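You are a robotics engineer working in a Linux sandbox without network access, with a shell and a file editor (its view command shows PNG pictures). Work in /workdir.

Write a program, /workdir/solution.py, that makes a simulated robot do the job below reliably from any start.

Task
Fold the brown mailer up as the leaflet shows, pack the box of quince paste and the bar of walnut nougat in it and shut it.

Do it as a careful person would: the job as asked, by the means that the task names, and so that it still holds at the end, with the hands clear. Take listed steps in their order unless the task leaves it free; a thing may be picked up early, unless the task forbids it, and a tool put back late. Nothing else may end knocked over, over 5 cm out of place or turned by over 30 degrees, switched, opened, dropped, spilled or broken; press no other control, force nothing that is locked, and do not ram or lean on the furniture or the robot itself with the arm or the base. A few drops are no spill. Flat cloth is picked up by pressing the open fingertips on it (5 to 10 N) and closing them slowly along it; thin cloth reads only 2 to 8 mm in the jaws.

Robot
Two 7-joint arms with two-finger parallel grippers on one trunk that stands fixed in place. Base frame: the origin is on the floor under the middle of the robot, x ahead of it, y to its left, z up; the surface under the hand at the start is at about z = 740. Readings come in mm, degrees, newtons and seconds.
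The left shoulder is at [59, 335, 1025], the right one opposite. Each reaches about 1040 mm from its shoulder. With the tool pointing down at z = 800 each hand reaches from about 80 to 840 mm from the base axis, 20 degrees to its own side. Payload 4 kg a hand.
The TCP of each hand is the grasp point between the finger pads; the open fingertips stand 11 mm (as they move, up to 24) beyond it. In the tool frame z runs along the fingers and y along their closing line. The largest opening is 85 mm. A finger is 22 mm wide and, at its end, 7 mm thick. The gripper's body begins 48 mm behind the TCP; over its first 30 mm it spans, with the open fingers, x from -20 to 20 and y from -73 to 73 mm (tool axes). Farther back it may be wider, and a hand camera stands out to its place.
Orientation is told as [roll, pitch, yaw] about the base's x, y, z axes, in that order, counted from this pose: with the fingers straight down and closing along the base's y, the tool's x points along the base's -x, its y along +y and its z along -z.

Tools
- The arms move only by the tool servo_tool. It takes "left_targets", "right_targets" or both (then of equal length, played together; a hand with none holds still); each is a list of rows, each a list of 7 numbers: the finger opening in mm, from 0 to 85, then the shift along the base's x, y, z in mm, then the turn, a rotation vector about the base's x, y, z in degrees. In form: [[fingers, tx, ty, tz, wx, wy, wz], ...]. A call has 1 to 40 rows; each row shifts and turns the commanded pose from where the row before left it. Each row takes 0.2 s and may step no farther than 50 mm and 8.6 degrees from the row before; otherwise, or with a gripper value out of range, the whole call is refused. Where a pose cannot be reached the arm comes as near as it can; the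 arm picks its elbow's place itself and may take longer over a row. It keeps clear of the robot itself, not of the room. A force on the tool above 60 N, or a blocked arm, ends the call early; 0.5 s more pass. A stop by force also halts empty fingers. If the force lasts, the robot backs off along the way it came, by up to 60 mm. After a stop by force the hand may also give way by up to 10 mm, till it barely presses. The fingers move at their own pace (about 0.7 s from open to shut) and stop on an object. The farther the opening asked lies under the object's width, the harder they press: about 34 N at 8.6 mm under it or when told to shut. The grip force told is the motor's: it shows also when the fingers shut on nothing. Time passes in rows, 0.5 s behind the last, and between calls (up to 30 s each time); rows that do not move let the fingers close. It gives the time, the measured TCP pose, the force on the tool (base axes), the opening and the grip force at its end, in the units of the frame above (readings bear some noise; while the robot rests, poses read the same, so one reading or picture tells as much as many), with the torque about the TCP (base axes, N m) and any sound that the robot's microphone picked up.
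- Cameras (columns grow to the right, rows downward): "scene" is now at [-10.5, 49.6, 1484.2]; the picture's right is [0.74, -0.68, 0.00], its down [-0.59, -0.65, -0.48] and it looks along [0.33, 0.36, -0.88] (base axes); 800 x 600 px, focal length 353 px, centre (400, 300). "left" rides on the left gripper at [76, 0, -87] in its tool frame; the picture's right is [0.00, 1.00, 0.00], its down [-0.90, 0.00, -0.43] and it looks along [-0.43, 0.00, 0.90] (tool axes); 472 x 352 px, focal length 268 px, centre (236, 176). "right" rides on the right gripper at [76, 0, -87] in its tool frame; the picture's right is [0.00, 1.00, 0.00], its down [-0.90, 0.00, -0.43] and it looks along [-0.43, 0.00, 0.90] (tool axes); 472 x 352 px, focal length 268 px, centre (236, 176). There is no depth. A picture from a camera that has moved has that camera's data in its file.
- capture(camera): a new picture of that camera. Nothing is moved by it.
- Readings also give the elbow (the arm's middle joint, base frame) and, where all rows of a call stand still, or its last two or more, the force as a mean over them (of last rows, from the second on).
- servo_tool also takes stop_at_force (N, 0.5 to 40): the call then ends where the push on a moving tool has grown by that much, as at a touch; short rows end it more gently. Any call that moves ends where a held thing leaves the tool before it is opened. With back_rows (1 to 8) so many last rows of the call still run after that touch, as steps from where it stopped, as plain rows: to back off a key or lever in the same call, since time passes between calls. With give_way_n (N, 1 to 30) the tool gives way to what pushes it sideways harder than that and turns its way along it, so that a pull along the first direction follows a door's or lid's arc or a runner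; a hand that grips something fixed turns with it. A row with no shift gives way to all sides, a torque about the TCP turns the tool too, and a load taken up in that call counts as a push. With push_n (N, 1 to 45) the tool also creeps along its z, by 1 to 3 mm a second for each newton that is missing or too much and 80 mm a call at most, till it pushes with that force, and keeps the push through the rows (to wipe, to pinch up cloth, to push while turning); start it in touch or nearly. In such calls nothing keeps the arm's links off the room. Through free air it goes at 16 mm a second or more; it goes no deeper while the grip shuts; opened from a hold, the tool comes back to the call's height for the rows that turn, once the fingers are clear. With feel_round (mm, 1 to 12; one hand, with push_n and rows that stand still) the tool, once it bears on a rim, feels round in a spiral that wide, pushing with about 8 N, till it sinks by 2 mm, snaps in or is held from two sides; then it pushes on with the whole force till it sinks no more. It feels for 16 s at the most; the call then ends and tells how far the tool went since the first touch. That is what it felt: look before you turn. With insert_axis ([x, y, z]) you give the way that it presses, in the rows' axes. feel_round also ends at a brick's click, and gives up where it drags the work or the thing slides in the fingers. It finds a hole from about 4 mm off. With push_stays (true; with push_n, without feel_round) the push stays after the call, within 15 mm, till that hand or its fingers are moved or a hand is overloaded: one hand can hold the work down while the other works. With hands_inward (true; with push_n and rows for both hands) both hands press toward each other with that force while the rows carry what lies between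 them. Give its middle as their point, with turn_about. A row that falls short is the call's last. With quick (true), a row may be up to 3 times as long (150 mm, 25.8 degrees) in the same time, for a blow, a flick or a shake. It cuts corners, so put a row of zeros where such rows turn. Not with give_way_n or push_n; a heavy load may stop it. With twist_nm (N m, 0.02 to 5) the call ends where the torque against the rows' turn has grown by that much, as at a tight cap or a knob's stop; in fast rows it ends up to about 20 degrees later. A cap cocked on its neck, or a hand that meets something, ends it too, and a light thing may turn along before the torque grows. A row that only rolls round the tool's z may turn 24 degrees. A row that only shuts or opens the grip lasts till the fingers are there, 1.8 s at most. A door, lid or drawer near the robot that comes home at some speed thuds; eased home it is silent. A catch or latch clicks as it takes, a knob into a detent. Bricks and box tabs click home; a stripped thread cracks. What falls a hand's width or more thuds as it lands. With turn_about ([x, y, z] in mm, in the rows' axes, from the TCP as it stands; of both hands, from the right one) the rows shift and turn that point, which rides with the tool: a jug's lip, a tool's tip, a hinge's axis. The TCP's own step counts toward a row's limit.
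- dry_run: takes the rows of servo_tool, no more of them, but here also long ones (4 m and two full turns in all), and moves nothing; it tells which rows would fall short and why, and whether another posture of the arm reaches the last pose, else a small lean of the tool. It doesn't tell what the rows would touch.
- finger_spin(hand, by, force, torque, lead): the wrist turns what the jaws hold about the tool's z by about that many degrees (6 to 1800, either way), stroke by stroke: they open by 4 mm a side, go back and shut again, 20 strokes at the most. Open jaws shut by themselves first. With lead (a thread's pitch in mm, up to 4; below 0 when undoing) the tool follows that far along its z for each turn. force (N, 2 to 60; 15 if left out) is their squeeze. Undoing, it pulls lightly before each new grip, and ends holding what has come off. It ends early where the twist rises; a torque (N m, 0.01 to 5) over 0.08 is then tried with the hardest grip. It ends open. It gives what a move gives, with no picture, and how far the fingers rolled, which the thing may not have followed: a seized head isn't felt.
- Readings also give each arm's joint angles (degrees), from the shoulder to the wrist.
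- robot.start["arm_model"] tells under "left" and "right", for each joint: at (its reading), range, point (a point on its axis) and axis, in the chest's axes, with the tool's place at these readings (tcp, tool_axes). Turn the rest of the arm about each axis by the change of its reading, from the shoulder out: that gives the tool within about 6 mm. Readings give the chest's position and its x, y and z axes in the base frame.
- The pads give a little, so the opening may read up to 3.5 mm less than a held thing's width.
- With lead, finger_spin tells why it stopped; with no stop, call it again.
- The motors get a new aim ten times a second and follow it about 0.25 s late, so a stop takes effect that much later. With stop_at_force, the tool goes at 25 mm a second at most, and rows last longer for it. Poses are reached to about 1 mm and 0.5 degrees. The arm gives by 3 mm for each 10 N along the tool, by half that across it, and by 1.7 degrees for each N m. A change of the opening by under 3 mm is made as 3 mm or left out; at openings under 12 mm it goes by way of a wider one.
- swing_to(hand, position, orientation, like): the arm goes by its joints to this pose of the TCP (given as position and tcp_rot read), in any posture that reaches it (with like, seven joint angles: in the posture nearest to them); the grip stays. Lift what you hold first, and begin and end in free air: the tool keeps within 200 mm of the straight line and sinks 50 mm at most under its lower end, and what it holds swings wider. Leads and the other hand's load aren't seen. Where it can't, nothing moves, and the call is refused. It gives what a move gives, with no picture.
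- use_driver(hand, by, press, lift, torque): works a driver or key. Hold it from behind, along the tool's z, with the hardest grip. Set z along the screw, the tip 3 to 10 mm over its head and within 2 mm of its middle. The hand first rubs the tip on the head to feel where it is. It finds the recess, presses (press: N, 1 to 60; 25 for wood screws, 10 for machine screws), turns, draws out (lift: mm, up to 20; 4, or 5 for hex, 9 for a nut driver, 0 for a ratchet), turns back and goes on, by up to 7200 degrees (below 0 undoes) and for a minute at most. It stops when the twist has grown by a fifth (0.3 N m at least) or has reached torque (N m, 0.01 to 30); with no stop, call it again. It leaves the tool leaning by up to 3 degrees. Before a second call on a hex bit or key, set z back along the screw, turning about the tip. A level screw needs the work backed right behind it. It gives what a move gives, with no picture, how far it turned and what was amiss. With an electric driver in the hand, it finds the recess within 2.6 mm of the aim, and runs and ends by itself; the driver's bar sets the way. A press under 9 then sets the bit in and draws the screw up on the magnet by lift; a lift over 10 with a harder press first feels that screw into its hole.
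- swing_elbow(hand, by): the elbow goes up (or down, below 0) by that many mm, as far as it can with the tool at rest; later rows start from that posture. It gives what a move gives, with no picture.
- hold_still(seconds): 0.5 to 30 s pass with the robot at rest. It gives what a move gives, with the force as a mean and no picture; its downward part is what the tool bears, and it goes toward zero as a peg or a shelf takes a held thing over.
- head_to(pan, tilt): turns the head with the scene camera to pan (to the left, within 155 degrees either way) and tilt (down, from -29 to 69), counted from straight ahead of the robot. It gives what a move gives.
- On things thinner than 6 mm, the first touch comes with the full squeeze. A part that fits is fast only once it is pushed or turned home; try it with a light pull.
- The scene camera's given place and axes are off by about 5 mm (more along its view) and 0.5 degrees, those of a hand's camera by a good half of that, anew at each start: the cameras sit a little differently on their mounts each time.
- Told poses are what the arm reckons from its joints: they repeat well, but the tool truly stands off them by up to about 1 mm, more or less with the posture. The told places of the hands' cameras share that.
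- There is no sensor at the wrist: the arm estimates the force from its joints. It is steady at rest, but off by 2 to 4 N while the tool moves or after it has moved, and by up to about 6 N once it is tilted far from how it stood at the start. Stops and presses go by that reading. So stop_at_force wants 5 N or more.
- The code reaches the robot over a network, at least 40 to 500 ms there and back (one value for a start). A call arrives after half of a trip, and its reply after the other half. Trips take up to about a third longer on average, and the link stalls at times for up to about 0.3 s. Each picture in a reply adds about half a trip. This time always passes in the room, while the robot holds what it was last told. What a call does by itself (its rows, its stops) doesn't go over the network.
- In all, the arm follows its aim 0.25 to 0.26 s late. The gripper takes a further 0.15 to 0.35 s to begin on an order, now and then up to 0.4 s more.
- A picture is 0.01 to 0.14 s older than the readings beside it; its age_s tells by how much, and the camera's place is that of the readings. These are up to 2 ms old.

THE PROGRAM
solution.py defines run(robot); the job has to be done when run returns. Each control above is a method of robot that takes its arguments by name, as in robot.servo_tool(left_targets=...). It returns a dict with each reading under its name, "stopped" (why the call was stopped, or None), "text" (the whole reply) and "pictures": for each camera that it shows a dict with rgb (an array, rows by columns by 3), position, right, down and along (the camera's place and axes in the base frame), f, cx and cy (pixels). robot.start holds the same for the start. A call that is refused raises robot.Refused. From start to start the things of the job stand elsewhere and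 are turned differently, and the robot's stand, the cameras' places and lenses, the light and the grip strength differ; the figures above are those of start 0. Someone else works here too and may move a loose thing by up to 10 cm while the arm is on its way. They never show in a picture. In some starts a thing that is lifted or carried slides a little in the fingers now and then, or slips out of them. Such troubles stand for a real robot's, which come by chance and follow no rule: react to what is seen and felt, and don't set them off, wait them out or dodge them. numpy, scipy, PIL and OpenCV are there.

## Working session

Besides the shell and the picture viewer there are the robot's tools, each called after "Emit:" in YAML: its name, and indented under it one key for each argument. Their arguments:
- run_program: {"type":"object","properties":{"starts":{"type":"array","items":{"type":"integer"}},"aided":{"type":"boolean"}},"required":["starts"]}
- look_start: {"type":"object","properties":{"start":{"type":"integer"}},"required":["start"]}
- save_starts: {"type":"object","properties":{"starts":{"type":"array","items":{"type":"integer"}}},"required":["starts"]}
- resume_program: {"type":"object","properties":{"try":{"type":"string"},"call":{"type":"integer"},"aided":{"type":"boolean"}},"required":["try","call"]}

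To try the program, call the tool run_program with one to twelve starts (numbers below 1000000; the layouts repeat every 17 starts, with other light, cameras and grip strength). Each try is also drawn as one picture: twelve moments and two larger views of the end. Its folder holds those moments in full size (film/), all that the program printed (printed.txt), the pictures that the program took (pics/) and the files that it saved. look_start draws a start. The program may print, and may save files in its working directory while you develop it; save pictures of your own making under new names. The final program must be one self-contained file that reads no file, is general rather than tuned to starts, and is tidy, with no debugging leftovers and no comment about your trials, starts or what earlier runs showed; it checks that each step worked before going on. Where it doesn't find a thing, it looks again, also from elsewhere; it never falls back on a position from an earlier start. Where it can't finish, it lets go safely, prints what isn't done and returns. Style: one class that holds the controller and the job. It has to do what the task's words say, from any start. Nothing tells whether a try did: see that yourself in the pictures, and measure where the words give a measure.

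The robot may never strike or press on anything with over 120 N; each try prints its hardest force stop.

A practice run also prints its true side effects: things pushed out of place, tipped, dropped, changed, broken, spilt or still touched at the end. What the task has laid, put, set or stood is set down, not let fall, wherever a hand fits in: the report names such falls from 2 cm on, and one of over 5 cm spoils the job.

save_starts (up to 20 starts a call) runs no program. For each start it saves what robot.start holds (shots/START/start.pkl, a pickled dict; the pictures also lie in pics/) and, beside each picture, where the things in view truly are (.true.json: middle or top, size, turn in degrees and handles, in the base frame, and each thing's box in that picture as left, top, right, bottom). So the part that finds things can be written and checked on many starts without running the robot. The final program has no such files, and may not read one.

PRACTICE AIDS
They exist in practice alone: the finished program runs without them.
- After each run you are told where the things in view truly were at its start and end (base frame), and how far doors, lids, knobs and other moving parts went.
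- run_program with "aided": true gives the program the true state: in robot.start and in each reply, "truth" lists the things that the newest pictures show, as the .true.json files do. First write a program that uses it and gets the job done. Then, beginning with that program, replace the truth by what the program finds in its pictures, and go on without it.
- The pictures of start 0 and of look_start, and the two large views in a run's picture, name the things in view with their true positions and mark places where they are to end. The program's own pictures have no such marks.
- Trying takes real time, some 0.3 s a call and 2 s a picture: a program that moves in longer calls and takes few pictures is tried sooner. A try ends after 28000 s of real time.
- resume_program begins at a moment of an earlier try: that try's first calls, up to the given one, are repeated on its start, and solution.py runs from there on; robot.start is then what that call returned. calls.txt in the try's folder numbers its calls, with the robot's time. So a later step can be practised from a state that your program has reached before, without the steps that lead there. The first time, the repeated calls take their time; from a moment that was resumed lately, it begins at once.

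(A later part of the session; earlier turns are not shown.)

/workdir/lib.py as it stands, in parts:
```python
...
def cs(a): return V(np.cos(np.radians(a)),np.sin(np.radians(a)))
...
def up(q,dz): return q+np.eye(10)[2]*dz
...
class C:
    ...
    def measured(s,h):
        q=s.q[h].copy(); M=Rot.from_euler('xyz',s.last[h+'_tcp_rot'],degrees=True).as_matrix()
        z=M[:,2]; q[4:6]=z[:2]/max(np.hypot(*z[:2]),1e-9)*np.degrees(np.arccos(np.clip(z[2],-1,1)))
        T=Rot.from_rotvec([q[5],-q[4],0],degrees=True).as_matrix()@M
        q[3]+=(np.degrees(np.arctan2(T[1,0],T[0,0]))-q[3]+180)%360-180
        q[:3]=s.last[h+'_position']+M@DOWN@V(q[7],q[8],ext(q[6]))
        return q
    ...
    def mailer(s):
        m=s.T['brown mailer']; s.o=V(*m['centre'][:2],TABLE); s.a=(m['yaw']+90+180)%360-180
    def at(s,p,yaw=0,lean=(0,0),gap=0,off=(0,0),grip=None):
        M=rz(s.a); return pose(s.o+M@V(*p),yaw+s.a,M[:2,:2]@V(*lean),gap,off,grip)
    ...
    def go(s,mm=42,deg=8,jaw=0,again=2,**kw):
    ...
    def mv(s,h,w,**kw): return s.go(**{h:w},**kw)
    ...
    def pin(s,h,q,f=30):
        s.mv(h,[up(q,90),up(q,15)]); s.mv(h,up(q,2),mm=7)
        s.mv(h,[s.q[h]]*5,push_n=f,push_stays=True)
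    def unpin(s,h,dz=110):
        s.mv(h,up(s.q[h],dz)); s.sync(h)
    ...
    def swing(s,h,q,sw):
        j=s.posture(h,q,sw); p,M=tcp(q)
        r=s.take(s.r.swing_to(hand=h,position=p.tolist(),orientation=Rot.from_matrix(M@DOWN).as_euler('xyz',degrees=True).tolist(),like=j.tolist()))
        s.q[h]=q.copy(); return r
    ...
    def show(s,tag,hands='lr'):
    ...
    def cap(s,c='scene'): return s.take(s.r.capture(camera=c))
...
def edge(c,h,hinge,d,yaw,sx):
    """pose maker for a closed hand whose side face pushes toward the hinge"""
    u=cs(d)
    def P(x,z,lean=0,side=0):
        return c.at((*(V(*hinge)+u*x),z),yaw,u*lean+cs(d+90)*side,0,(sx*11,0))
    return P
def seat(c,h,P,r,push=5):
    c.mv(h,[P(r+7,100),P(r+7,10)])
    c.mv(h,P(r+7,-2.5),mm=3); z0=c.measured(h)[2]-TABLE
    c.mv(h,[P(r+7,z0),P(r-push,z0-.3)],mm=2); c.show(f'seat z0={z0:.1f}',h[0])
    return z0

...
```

Emit:
resume_program:
  try: "019_start0"
  call: 60
  aided: true

```text
start 0: the program ran to its end; ended at 185 s after 47 calls; force stops 0; side effects: gift tray was pushed out of place; picture: runs/025_start0/film.png
truly, at the start (base frame, mm): brown mailer middle [446.0, 617.0, 741.0], turned -103.0 degrees; box of quince paste middle [530.0, 228.0, 753.0], turned 169.0 degrees; brown mailer inside top [450.0, 616.0, 743.0], turned -103.0 degrees; bar of walnut nougat middle [407.0, 239.0, 753.0], turned 180.0 degrees; brown mailer back wall middle [533.0, 596.0, 741.0], turned to -0.0 degrees (shut 90.0, open 0.0); brown mailer right back ear middle [505.0, 485.0, 741.0], turned to 0.0 degrees (shut 90.0, open 0.0); brown mailer right outer wall middle [417.0, 494.0, 741.0], turned to -0.0 degrees (shut 90.0, open 0.0); brown mailer lid middle [618.0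, 577.0, 741.0], turned to -0.0 degrees (shut 90.0, open 0.0); brown mailer right wall top middle [409.0, 459.0, 741.0], turned to 0.0 degrees (shut 90.0, open 0.0); brown mailer right lid wing middle [594.0, 473.0, 741.0], turned to 0.0 degrees (shut 90.0, open 0.0); brown mailer front wall middle [360.0, 637.0, 741.0], turned to 0.0 degrees (shut 90.0, open 0.0); brown mailer left back ear middle [558.0, 709.0, 741.0], turned to 0.0 degrees (shut 90.0, open 0.0); brown mailer right front ear middle [335.0, 525.0, 741.0], turned to -0.0 degrees (shut 90.0, open 0.0); brown mailer right inner wall middle [401.0, 425.0, 741.0], turned to 0.0 degrees (shut 90.0, open 0.0); brown mailer left outer wall middle [475.0, 739.0, 741.0], turned to -0.0 degrees (shut 90.0, open 0.0); brown mailer left lid wing middle [642.0, 680.0, 741.0], turned to 0.0 degrees (shut 90.0, open 0.0)
truly, at the end (base frame, mm): brown mailer middle [388.0, 249.0, 741.0], turned -89.0 degrees; box of quince paste middle [780.0, 204.0, 753.0], turned -96.0 degrees; brown mailer inside top [392.0, 249.0, 743.0], turned -89.0 degrees; bar of walnut nougat middle [780.0, 80.0, 753.0], turned -85.0 degrees; brown mailer front wall middle [300.0, 248.0, 750.0], turned to 15.5 degrees (shut 90.0, open 0.0); brown mailer back wall middle [477.0, 250.0, 742.0], turned to 0.4 degrees (shut 90.0, open 0.0); brown mailer right outer wall middle [389.0, 123.0, 742.0], turned to 0.1 degrees (shut 90.0, open 0.0); brown mailer tuck flap middle [648.0, 252.0, 742.0], turned to 0.2 degrees (shut 90.0, open 0.0); brown mailer right front ear middle [302.0, 133.0, 750.0], turned to 0.1 degrees (shut 90.0, open 0.0); brown mailer right back ear middle [477.0, 135.0, 742.0], turned to 0.0 degrees (shut 90.0, open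 0.0); brown mailer right wall top middle [390.0, 87.0, 742.0], turned to -0.0 degrees (shut 90.0, open 0.0); walnut sweets tray middle [780.0, 136.0, 746.0], turned -180.0 degrees; brown mailer left outer wall middle [386.0, 375.0, 742.0], turned to 0.0 degrees (shut 90.0, open 0.0); brown mailer right inner wall middle [390.0, 52.0, 742.0], turned to 0.0 degrees (shut 90.0, open 0.0); brown mailer lid middle [564.0, 251.0, 742.0], turned to -0.6 degrees (shut 90.0, open 0.0); brown mailer left front ear middle [300.0, 363.0, 750.0], turned to 0.1 degrees (shut 90.0, open 0.0)
truly, parts that move: brown mailer back wall turns from 90 (shut) to 0 (open) degrees: -0 at the start, -0 to 9.3 on the way, 0.4 at the end; brown mailer right back ear turns from 90 (shut) to 0 (open) degrees: 0 at the start, 0 to 0.1 on the way, 0 at the end; brown mailer right outer wall turns from 90 (shut) to 0 (open) degrees: -0 at the start, -0 to 0.1 on the way, 0.1 at the end; brown mailer lid turns from 90 (shut) to 0 (open) degrees: -0 at the start, -0.6 to 15.1 on the way, -0.6 at the end; brown mailer right wall top turns from 90 (shut) to 0 (open) degrees: 0 at the start, 0 to 0 on the way, -0 at the end; brown mailer right lid wing turns from 90 (shut) to 0 (open) degrees: 0 at the start, 0 to 0 on the way, 0 at the end; brown mailer front wall turns from 90 (shut) to 0 (open) degrees: 0 at the start, 0 to 39 on the way, 15.5 at the end; brown mailer left back ear turns from 90 (shut) to 0 (open) degrees: 0 at the start, 0 to 0.1 on the way, 0.1 at the end
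front wall g70 push14 tilt4 fol0 mm2 0:0.0/s-0.9/F16,4 6:3.1/s-0.5/F16,-1 12:8.0/s-0.8/F16,-1 16:11.6/s-0.5/F15,-0 20:14.8/s-0.6/F16,-1 24:18.1/s-0.9/F16,-0 28:21.7/s-0.8/F16,0 32:24.7/s-0.9/F17,1 36:28.7/s-1.1/F17,3 40:33.2/s-0.9/F18,3 45:39.0/s-0.8/F16,6 set [15.5]
right inner wall g0 push8 tilt0 fol0 mm2 0:0.0/s0.6/F3,5 6:0.0/s6.5/F1,-1 set [-0.0, 0.0]
tuck flap g0 push8 tilt0 fol0 mm3 0:0.1/s-0.1/F15,0 1:1.7/s0.1/F13,-2 2:2.9/s0.2/F11,1 4:5.9/s-0.3/F13,0 6:9.2/s-0.3/F12,-0 8:12.1/s-0.0/F11,0 10:15.5/s0.2/F12,1 14:21.2/s-0.2/F11,1 18:26.1/s-0.0/F9,2 22:31.6/s0.3/F9,2 set [0.4, -0.6, 0.2]
```

```bash
cd /workdir && python3 - <<'E'
s=open('lib.py').read()
i=s.index('def seat'); j=s.index('def run')
s=s[:i]+'''def seat(c,h,P,r,d,push=11):
    u=cs(d+c.a)
    c.mv(h,[P(r+8,100),P(r+8,10)])
    c.mv(h,P(r+8,-2.5),mm=4); z0=c.measured(h)[2]-TABLE
    x=r-push
    for k in range(3):
        c.mv(h,P(x,z0-2),mm=3); lag=(c.measured(h)-c.q[h])[:2]@u
        if lag>push-2.5: break
        x-=push-lag
    c.show(f'seat z0={z0:.1f} edge={x+lag:.1f} lag={lag:.1f}',h[0])
    return z0,x+lag
'''+s[j:]
open('lib.py','w').write(s)
E
cat > ex/f3.py <<'E'
def job(robot):
    c=C(robot); c.mailer(); c.a=1
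    c.swing(L,c.at((42,-30,150),-90,(15,0)),45); c.pin(L,c.at((42,-30,3),-90,(15,0)),36)
    P=edge(c,R,(-56.5,-30),180,0,-1)
    c.mv(R,P(80,150)); z0,r=seat(c,R,P,64.5,180)
    for a,p in ((10,11),(20,11),(30,10),(45,7),(60,3),(72,2)):
        x,z=(64.5-p)*cs(a); c.mv(R,P(x+r-64.5,z+z0),mm=2.5); c.show(f'a{a}','r')
    c.mv(R,[P(12,54),P(2,50)],mm=4); c.show('slide','r')
    for a in (105,120,128):
        x,z=50*cs(a)+1.5*cs(a-90); c.mv(R,P(x,z+1.5),mm=4); c.show(f'a{a}','r')
    c.mv(R,[P(-10,52),P(35,60),P(45,120)],mm=12); c.unpin(L); c.show('done','r')
    # back wall
    c.mailer()
    c.go(left=c.at((200,0,150),-180),right=c.at((-20,-30,130),0))
    c.pin(R,c.at((-20,-30,3),0),36)
    P=edge(c,L,(56.5,-30),0,-180,-1)
    z0,r=seat(c,L,P,233.5,0,9)
    for A in (((4,225),(8,225),(14,225),(22,224)),((29,222),(35,220)),((45,214),),((55,208),),((65,203),),((75,195),)):
        c.mv(L,[P(*(p*cs(a)+(r-233.5,z0))) for a,p in A],mm=4); c.show(f'a{A[-1]}','l')
    for x,z in ((44,170),(40,110),(36,62),(20,56),(1.5,54)):
        c.mv(L,P(x,z,20),mm=8); c.show(f'x{x}','l')
    c.mv(L,[P(45,60,25),P(110,120,25)],mm=12); c.unpin(R); c.show('done','r')
E
./mk f3
```

```text
(no output)
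```

Emit:
resume_program:
  try: "019_start0"
  call: 60
  aided: true

```text
start 0: the program ran to its end; ended at 181 s after 40 calls; force stops 0; side effects: gift tray was pushed out of place; picture: runs/026_start0/film.png
truly, at the start (base frame, mm): brown mailer middle [446.0, 617.0, 741.0], turned -103.0 degrees; box of quince paste middle [530.0, 228.0, 753.0], turned 169.0 degrees; brown mailer inside top [450.0, 616.0, 743.0], turned -103.0 degrees; bar of walnut nougat middle [407.0, 239.0, 753.0], turned 180.0 degrees; brown mailer back wall middle [533.0, 596.0, 741.0], turned to -0.0 degrees (shut 90.0, open 0.0); brown mailer right back ear middle [505.0, 485.0, 741.0], turned to 0.0 degrees (shut 90.0, open 0.0); brown mailer right outer wall middle [417.0, 494.0, 741.0], turned to -0.0 degrees (shut 90.0, open 0.0); brown mailer lid middle [618.0, 577.0, 741.0], turned to -0.0 degrees (shut 90.0, open 0.0); brown mailer right wall top middle [409.0, 459.0, 741.0], turned to 0.0 degrees (shut 90.0, open 0.0); brown mailer right lid wing middle [594.0, 473.0, 741.0], turned to 0.0 degrees (shut 90.0, open 0.0); brown mailer front wall middle [360.0, 637.0, 741.0], turned to 0.0 degrees (shut 90.0, open 0.0); brown mailer left back ear middle [558.0, 709.0, 741.0], turned to 0.0 degrees (shut 90.0, open 0.0); brown mailer right front ear middle [335.0, 525.0, 741.0], turned to -0.0 degrees (shut 90.0, open 0.0); brown mailer right inner wall middle [401.0, 425.0, 741.0], turned to 0.0 degrees (shut 90.0, open 0.0); brown mailer left outer wall middle [475.0, 739.0, 741.0], turned to -0.0 degrees (shut 90.0, open 0.0); brown mailer left lid wing middle [642.0, 680.0, 741.0], turned to 0.0 degrees (shut 90.0, open 0.0)
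truly, at the end (base frame, mm): brown mailer middle [386.0, 249.0, 742.0], turned -89.0 degrees; box of quince paste middle [780.0, 204.0, 753.0], turned -96.0 degrees; brown mailer inside top [390.0, 249.0, 743.0], turned -89.0 degrees; bar of walnut nougat middle [780.0, 80.0, 753.0], turned -85.0 degrees; brown mailer front wall middle [302.0, 248.0, 757.0], turned to 29.3 degrees (shut 90.0, open 0.0); brown mailer lid middle [561.0, 251.0, 754.0], turned to 13.1 degrees (shut 90.0, open 0.0); brown mailer tuck flap middle [643.0, 252.0, 773.0], turned to 0.3 degrees (shut 90.0, open 0.0); brown mailer right front ear middle [304.0, 133.0, 757.0], turned to 0.1 degrees (shut 90.0, open 0.0); brown mailer right lid wing middle [563.0, 145.0, 754.0], turned to 0.0 degrees (shut 90.0, open 0.0); brown mailer right outer wall middle [388.0, 123.0, 742.0], turned to 0.1 degrees (shut 90.0, open 0.0); brown mailer back wall middle [476.0, 250.0, 742.0], turned to -0.0 degrees (shut 90.0, open 0.0); brown mailer right wall top middle [388.0, 87.0, 742.0], turned to -0.0 degrees (shut 90.0, open 0.0); brown mailer right back ear middle [475.0, 135.0, 742.0], turned to 0.1 degrees (shut 90.0, open 0.0); brown mailer left lid wing middle [560.0, 357.0, 754.0], turned to 0.0 degrees (shut 90.0, open 0.0); brown mailer left front ear middle [302.0, 363.0, 757.0], turned to 0.1 degrees (shut 90.0, open 0.0); brown mailer left outer wall middle [385.0, 375.0, 742.0], turned to 0.0 degrees (shut 90.0, open 0.0)
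truly, parts that move: brown mailer back wall turns from 90 (shut) to 0 (open) degrees: -0 at the start, -0 to 5.3 on the way, -0 at the end; brown mailer right back ear turns from 90 (shut) to 0 (open) degrees: 0 at the start, 0 to 0.1 on the way, 0.1 at the end; brown mailer right outer wall turns from 90 (shut) to 0 (open) degrees: -0 at the start, -0 to 0.1 on the way, 0.1 at the end; brown mailer lid turns from 90 (shut) to 0 (open) degrees: -0 at the start, -0 to 37.8 on the way, 13.1 at the end; brown mailer right wall top turns from 90 (shut) to 0 (open) degrees: 0 at the start, 0 to 0 on the way, -0 at the end; brown mailer right lid wing turns from 90 (shut) to 0 (open) degrees: 0 at the start, 0 to 0 on the way, 0 at the end; brown mailer front wall turns from 90 (shut) to 0 (open) degrees: 0 at the start, 0 to 56.1 on the way, 29.3 at the end; brown mailer left back ear turns from 90 (shut) to 0 (open) degrees: 0 at the start, 0 to 0.1 on the way, 0.1 at the end
[8] seat z0=-0.3 edge=65.4 lag=11.9 | r(-121.9,-29.8,-0.3) F(-14.3,-3.3,4.8) g0.0/23.8 | m[0, 0, 1] y0 t0 
[9] a10 | r(-121.3,-29.5,6.5) F(-11.7,-0.5,-2.5) g0.0/23.8 | m[0, 0, 1] y0 t0 F=6
[10] a20 | r(-119.5,-29.6,16.3) F(-12.1,1.7,-2.8) g0.0/23.7 | m[0, 0, 2] y0 t0 F=15
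[11] a30 | r(-116.2,-29.8,26.3) F(-12.6,0.7,1.8) g0.0/23.9 | m[0, 0, 1] y0 t0 F=24
[12] a45 | r(-107.1,-29.7,41.3) F(-10.4,0.8,2.7) g0.0/23.8 | m[0, 0, 1] y0 t0 F=40
[13] a60 | r(-93.4,-29.6,54.4) F(-7.0,-0.4,1.8) g0.0/23.0 | m[0, 0, 1] y0 t0 F=56
[14] a72 | r(-76.3,-30.9,59.0) F(-1.3,0.3,-0.9) g0.0/27.5 | m[0, 0, 1] y0 t0 F=29
[15] slide | r(-59.4,-30.6,50.9) F(-2.5,-0.4,-1.6) g0.0/27.4 | m[0, 0, 1] y0 t0 F=29
[16] a105 | r(-44.9,-30.5,50.0) F(-0.9,0.2,-0.4) g0.0/27.1 | m[0, 0, 1] y0 t0 F=29
[17] a120 | r(-33.1,-30.4,45.6) F(-0.9,-0.5,-1.2) g0.0/27.0 | m[0, 0, 1] y0 t0 F=29
[18] a128 | r(-26.8,-30.5,42.2) F(-0.6,-1.3,-0.1) g0.0/26.8 | m[0, 0, 1] y0 t0 F=29
[20] done | r(-101.3,-29.3,119.7) F(-0.1,-1.0,-0.1) g0.0/27.3 | m[-1, 0, 2] y0 t0 F=29
[27] seat z0=0.1 edge=232.1 lag=7.6 | l(288.6,-29.2,0.2) F(15.9,-0.3,0.6) g0.0/23.6 | m[-2, 2, 1] y0 t0 F=29
[28] a(22, 224) | l(266.7,-28.8,86.6) F(8.6,1.0,1.9) g0.0/24.0 | m[-2, 3, 1] y0 t0 B=4 F=29 L=22 T=10
[29] a(35, 220) | l(237.2,-28.5,127.3) F(4.1,1.9,1.9) g0.0/24.4 | m[-2, 3, 1] y0 t0 B=5 F=29 L=38 T=8
[30] a(45, 214) | l(205.8,-30.5,151.7) F(0.4,1.1,-0.3) g0.0/26.3 | m[-2, 3, 1] y0 t0 F=29 L=13
[31] a(55, 208) | l(174.4,-29.5,170.5) F(0.2,1.3,-0.8) g0.0/27.0 | m[-2, 3, 1] y0 t0 F=29 L=13
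[32] a(65, 203) | l(140.3,-30.7,184.4) F(1.0,-0.0,-0.4) g0.0/26.2 | m[-2, 3, 1] y0 t0 F=29 L=13
[33] a(75, 195) | l(105.5,-30.9,188.5) F(-0.9,0.7,1.2) g0.0/26.0 | m[-2, 3, 1] y0 t0 F=29 L=13
[34] x44 | l(100.3,-31.4,169.5) F(0.1,0.2,0.6) g0.0/26.4 | m[-2, 3, 1] y0 t0 F=29 L=13
[35] x40 | l(96.2,-30.9,110.0) F(-0.2,0.8,-0.2) g0.0/26.1 | m[-2, 3, 1] y0 t0 F=29 L=13
[36] x36 | l(92.4,-30.7,61.4) F(1.5,1.2,1.4) g0.0/26.5 | m[-2, 3, 1] y0 t0 F=29 L=13
[37] x20 | l(77.1,-30.0,55.6) F(1.4,0.2,-0.5) g0.0/26.2 | m[-2, 3, 1] y0 t0 F=29 L=13
[38] x1.5 | l(57.3,-30.8,53.3) F(1.5,0.5,1.2) g0.0/26.0 | m[-2, 3, 1] y0 t0 F=29 L=13
[40] done | r(-20.6,-30.8,88.4) F(-0.6,-0.7,0.0) g0.0/27.4 | m[-2, 3, 2] y0 t0 F=29 L=13
```

```bash
cd /workdir && ./last | head -6
```

```text
[8] seat z0=-0.3 edge=65.4 lag=11.9 | r(-121.9,-29.8,-0.3) F(-14.3,-3.3,4.8) g0.0/23.8 | m[0, 0, 1] y0 t0 
[9] a10 | r(-121.3,-29.5,6.5) F(-11.7,-0.5,-2.5) g0.0/23.8 | m[0, 0, 1] y0 t0 F=6
[10] a20 | r(-119.5,-29.6,16.3) F(-12.1,1.7,-2.8) g0.0/23.7 | m[0, 0, 2] y0 t0 F=15
[11] a30 | r(-116.2,-29.8,26.3) F(-12.6,0.7,1.8) g0.0/23.9 | m[0, 0, 1] y0 t0 F=24
[12] a45 | r(-107.1,-29.7,41.3) F(-10.4,0.8,2.7) g0.0/23.8 | m[0, 0, 1] y0 t0 F=40
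[13] a60 | r(-93.4,-29.6,54.4) F(-7.0,-0.4,1.8) g0.0/23.0 | m[0, 0, 1] y0 t0 F=56
```

```bash
cd /workdir && cat > ex/f3.py <<'E'
def job(robot):
    c=C(robot); c.mailer(); c.a=1
    c.swing(L,c.at((42,-30,150),-90,(15,0)),45); c.pin(L,c.at((42,-30,3),-90,(15,0)),36)
    P=edge(c,R,(-56.5,-30),180,0,-1)
    c.mv(R,P(80,150)); z0,r=seat(c,R,P,64.5,180)
    c.mv(R,[P(*((64.5-p)*cs(a)+(r-64.5,z0))) for a,p in ((10,11),(20,11),(30,10),(45,7))],mm=2.5); c.show('lift','r')
    c.mv(R,[P(60,28),P(72,18),P(72,4)],mm=8); c.show('rel','r')
    c.mv(R,[P(*((64.5-p)*cs(a)+(0,-13))) for a,p in ((16,6),(30,6),(45,5),(60,3),(75,2))],mm=5); c.show('up','r')
    c.mv(R,[P(*(50*cs(a)+1.5*cs(a-90)+(0,1.5))) for a in (90,105,120,130)],mm=5); c.show('over','r')
    c.mv(R,[P(-10,52),P(35,60),P(45,120)],mm=12); c.unpin(L); c.show('done','r')
    # back wall
    c.mailer()
    c.go(left=c.at((200,0,150),-180),right=c.at((-20,-30,130),0))
    c.pin(R,c.at((-20,-30,3),0),36)
    P=edge(c,L,(56.5,-30),0,-180,-1)
    z0,r=seat(c,L,P,233.5,0,9)
    c.mv(L,[P(*(p*cs(a)+(r-233.5,z0))) for a,p in ((4,225),(8,225),(14,225),(22,224),(27,223))],mm=4); c.show('lift','l')
    c.mv(L,[P(228,50),P(242,30),P(242,3,25)],mm=15); c.show('rel','l')
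    c.unpin(R); q=c.at((-30,-150,3),0,(0,-38)); c.mv(R,[up(q,110),up(q,10)]); c.mv(R,up(q,-10),mm=4); c.show('pin','r')
    def E(a,p=230,m=17): return P(*(p*cs(a)-m*cs(65)),25)
    for A in ((5,12,20),(30,40),(50,60),(70,80)):
        c.mv(L,[E(a) for a in A],mm=12); c.show(f'a{A[-1]}','l')
    for a,p in ((90,190),(100,150),(112,135),(124,135),(132,135),(138,135)):
        c.mv(L,P(*(p*cs(a)),25),mm=10); c.show(f'a{a}','l')
    c.mv(L,[P(*(135*cs(a)),25) for a in (120,100,80,60)]+[P(130,200,10)],mm=25); c.unpin(R); c.cap(); c.show('done','r')
E
./mk f3
```

```text
(no output)
```

Emit:
resume_program:
  try: "019_start0"
  call: 60
  aided: true

```text
start 0: the program ran to its end; ended at 153 s after 23 calls; force stops 0; side effects: gift tray was pushed out of place; gift is still touched; picture: runs/027_start0/film.png
truly, at the start (base frame, mm): brown mailer middle [446.0, 617.0, 741.0], turned -103.0 degrees; box of quince paste middle [530.0, 228.0, 753.0], turned 169.0 degrees; brown mailer inside top [450.0, 616.0, 743.0], turned -103.0 degrees; bar of walnut nougat middle [407.0, 239.0, 753.0], turned 180.0 degrees; brown mailer back wall middle [533.0, 596.0, 741.0], turned to -0.0 degrees (shut 90.0, open 0.0); brown mailer right back ear middle [505.0, 485.0, 741.0], turned to 0.0 degrees (shut 90.0, open 0.0); brown mailer right outer wall middle [417.0, 494.0, 741.0], turned to -0.0 degrees (shut 90.0, open 0.0); brown mailer lid middle [618.0, 577.0, 741.0], turned to -0.0 degrees (shut 90.0, open 0.0); brown mailer right wall top middle [409.0, 459.0, 741.0], turned to 0.0 degrees (shut 90.0, open 0.0); brown mailer right lid wing middle [594.0, 473.0, 741.0], turned to 0.0 degrees (shut 90.0, open 0.0); brown mailer front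 wall middle [360.0, 637.0, 741.0], turned to 0.0 degrees (shut 90.0, open 0.0); brown mailer left back ear middle [558.0, 709.0, 741.0], turned to 0.0 degrees (shut 90.0, open 0.0); brown mailer right front ear middle [335.0, 525.0, 741.0], turned to -0.0 degrees (shut 90.0, open 0.0); brown mailer right inner wall middle [401.0, 425.0, 741.0], turned to 0.0 degrees (shut 90.0, open 0.0); brown mailer left outer wall middle [475.0, 739.0, 741.0], turned to -0.0 degrees (shut 90.0, open 0.0); brown mailer left lid wing middle [642.0, 680.0, 741.0], turned to 0.0 degrees (shut 90.0, open 0.0)
truly, at the end (base frame, mm): brown mailer middle [387.0, 249.0, 741.0], turned -89.0 degrees; box of quince paste middle [780.0, 204.0, 753.0], turned -96.0 degrees; brown mailer inside top [391.0, 249.0, 743.0], turned -89.0 degrees; bar of walnut nougat middle [780.0, 80.0, 753.0], turned -85.0 degrees; brown mailer front wall middle [316.0, 248.0, 770.0], turned to 62.9 degrees (shut 90.0, open 0.0); brown mailer tuck flap middle [646.0, 252.0, 759.0], turned to 1.0 degrees (shut 90.0, open 0.0); brown mailer right front ear middle [317.0, 133.0, 769.0], turned to 0.1 degrees (shut 90.0, open 0.0); brown mailer right outer wall middle [388.0, 123.0, 742.0], turned to 0.1 degrees (shut 90.0, open 0.0); brown mailer back wall middle [476.0, 250.0, 741.0], turned to -0.0 degrees (shut 90.0, open 0.0); walnut sweets tray middle [780.0, 136.0, 746.0], turned -180.0 degrees; brown mailer right wall top middle [389.0, 87.0, 742.0], turned to 0.0 degrees (shut 90.0, open 0.0); brown mailer right back ear middle [476.0, 135.0, 742.0], turned to 0.1 degrees (shut 90.0, open 0.0); brown mailer lid middle [563.0, 251.0, 748.0], turned to 6.8 degrees (shut 90.0, open 0.0); brown mailer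 left front ear middle [315.0, 363.0, 769.0], turned to 0.1 degrees (shut 90.0, open 0.0); brown mailer left outer wall middle [385.0, 375.0, 742.0], turned to 0.0 degrees (shut 90.0, open 0.0); brown mailer right lid wing middle [564.0, 145.0, 748.0], turned to 0.0 degrees (shut 90.0, open 0.0)
truly, parts that move: brown mailer back wall turns from 90 (shut) to 0 (open) degrees: -0 at the start, -0 to 5.4 on the way, -0 at the end; brown mailer right back ear turns from 90 (shut) to 0 (open) degrees: 0 at the start, 0 to 0.1 on the way, 0.1 at the end; brown mailer right outer wall turns from 90 (shut) to 0 (open) degrees: -0 at the start, -0 to 0.1 on the way, 0.1 at the end; brown mailer lid turns from 90 (shut) to 0 (open) degrees: -0 at the start, -0 to 26.5 on the way, 6.8 at the end; brown mailer right wall top turns from 90 (shut) to 0 (open) degrees: 0 at the start, 0 to 0 on the way, 0 at the end; brown mailer right lid wing turns from 90 (shut) to 0 (open) degrees: 0 at the start, 0 to 0 on the way, 0 at the end; brown mailer front wall turns from 90 (shut) to 0 (open) degrees: 0 at the start, 0 to 126 on the way, 62.9 at the end; brown mailer left back ear turns from 90 (shut) to 0 (open) degrees: 0 at the start, 0 to 0.1 on the way, 0.1 at the end
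[8] seat z0=-0.3 edge=65.4 lag=11.9 | r(-121.9,-29.9,-0.2) F(-13.9,-3.8,5.7) g0.0/23.8 | m[0, 0, 1] y0 t0 
[9] lift | r(-107.2,-29.8,41.2) F(-11.4,-0.2,3.3) g0.0/23.8 | m[0, 0, 1] y0 t0 F=40
[10] rel | r(-128.1,-30.4,4.9) F(0.0,0.0,-1.5) g0.0/27.0 | m[0, 0, 1] y0 t0 F=16
[11] up | r(-76.0,-30.2,49.0) F(-6.9,1.0,0.8) g0.0/23.6 | m[0, 0, 1] y0 t0 F=74
[12] over | r(-27.7,-30.3,42.8) F(-4.8,-0.1,1.3) g0.0/23.8 | m[0, 0, 1] y0 t0 F=126
[14] done | r(-100.9,-30.5,121.3) F(-0.0,-1.3,-0.3) g0.0/27.7 | m[0, 0, 2] y0 t0 F=63
[21] seat z0=-0.0 edge=232.4 lag=7.9 | l(288.9,-29.8,0.4) F(16.1,-0.5,0.4) g0.0/24.6 | m[-1, 2, 1] y0 t0 F=63
[22] lift | l(257.3,-28.7,103.3) F(7.3,0.6,1.7) g0.0/23.7 | m[-2, 3, 1] y0 t0 B=5 F=63 L=26 T=10
!! None ['w 9 (row 9: joint 4 at its end (1 is at the shoulder); short by 5.0 mm and 4.0 degrees)']
[23] abort | l(296.1,-30.2,13.0) F(0.3,0.5,0.8) g0.0/26.3 | r(-21.1,-25.6,2.1) F(-8.9,-10.9,34.2) g0.0/24.0 | m[-2, 3, 1] y0 t0 F=63 L=7 T=1 J[8, 87, -65, 3, 62, 107, -12]sw75[60, 59, -1, 63, 0, 57, 121]sw2
```

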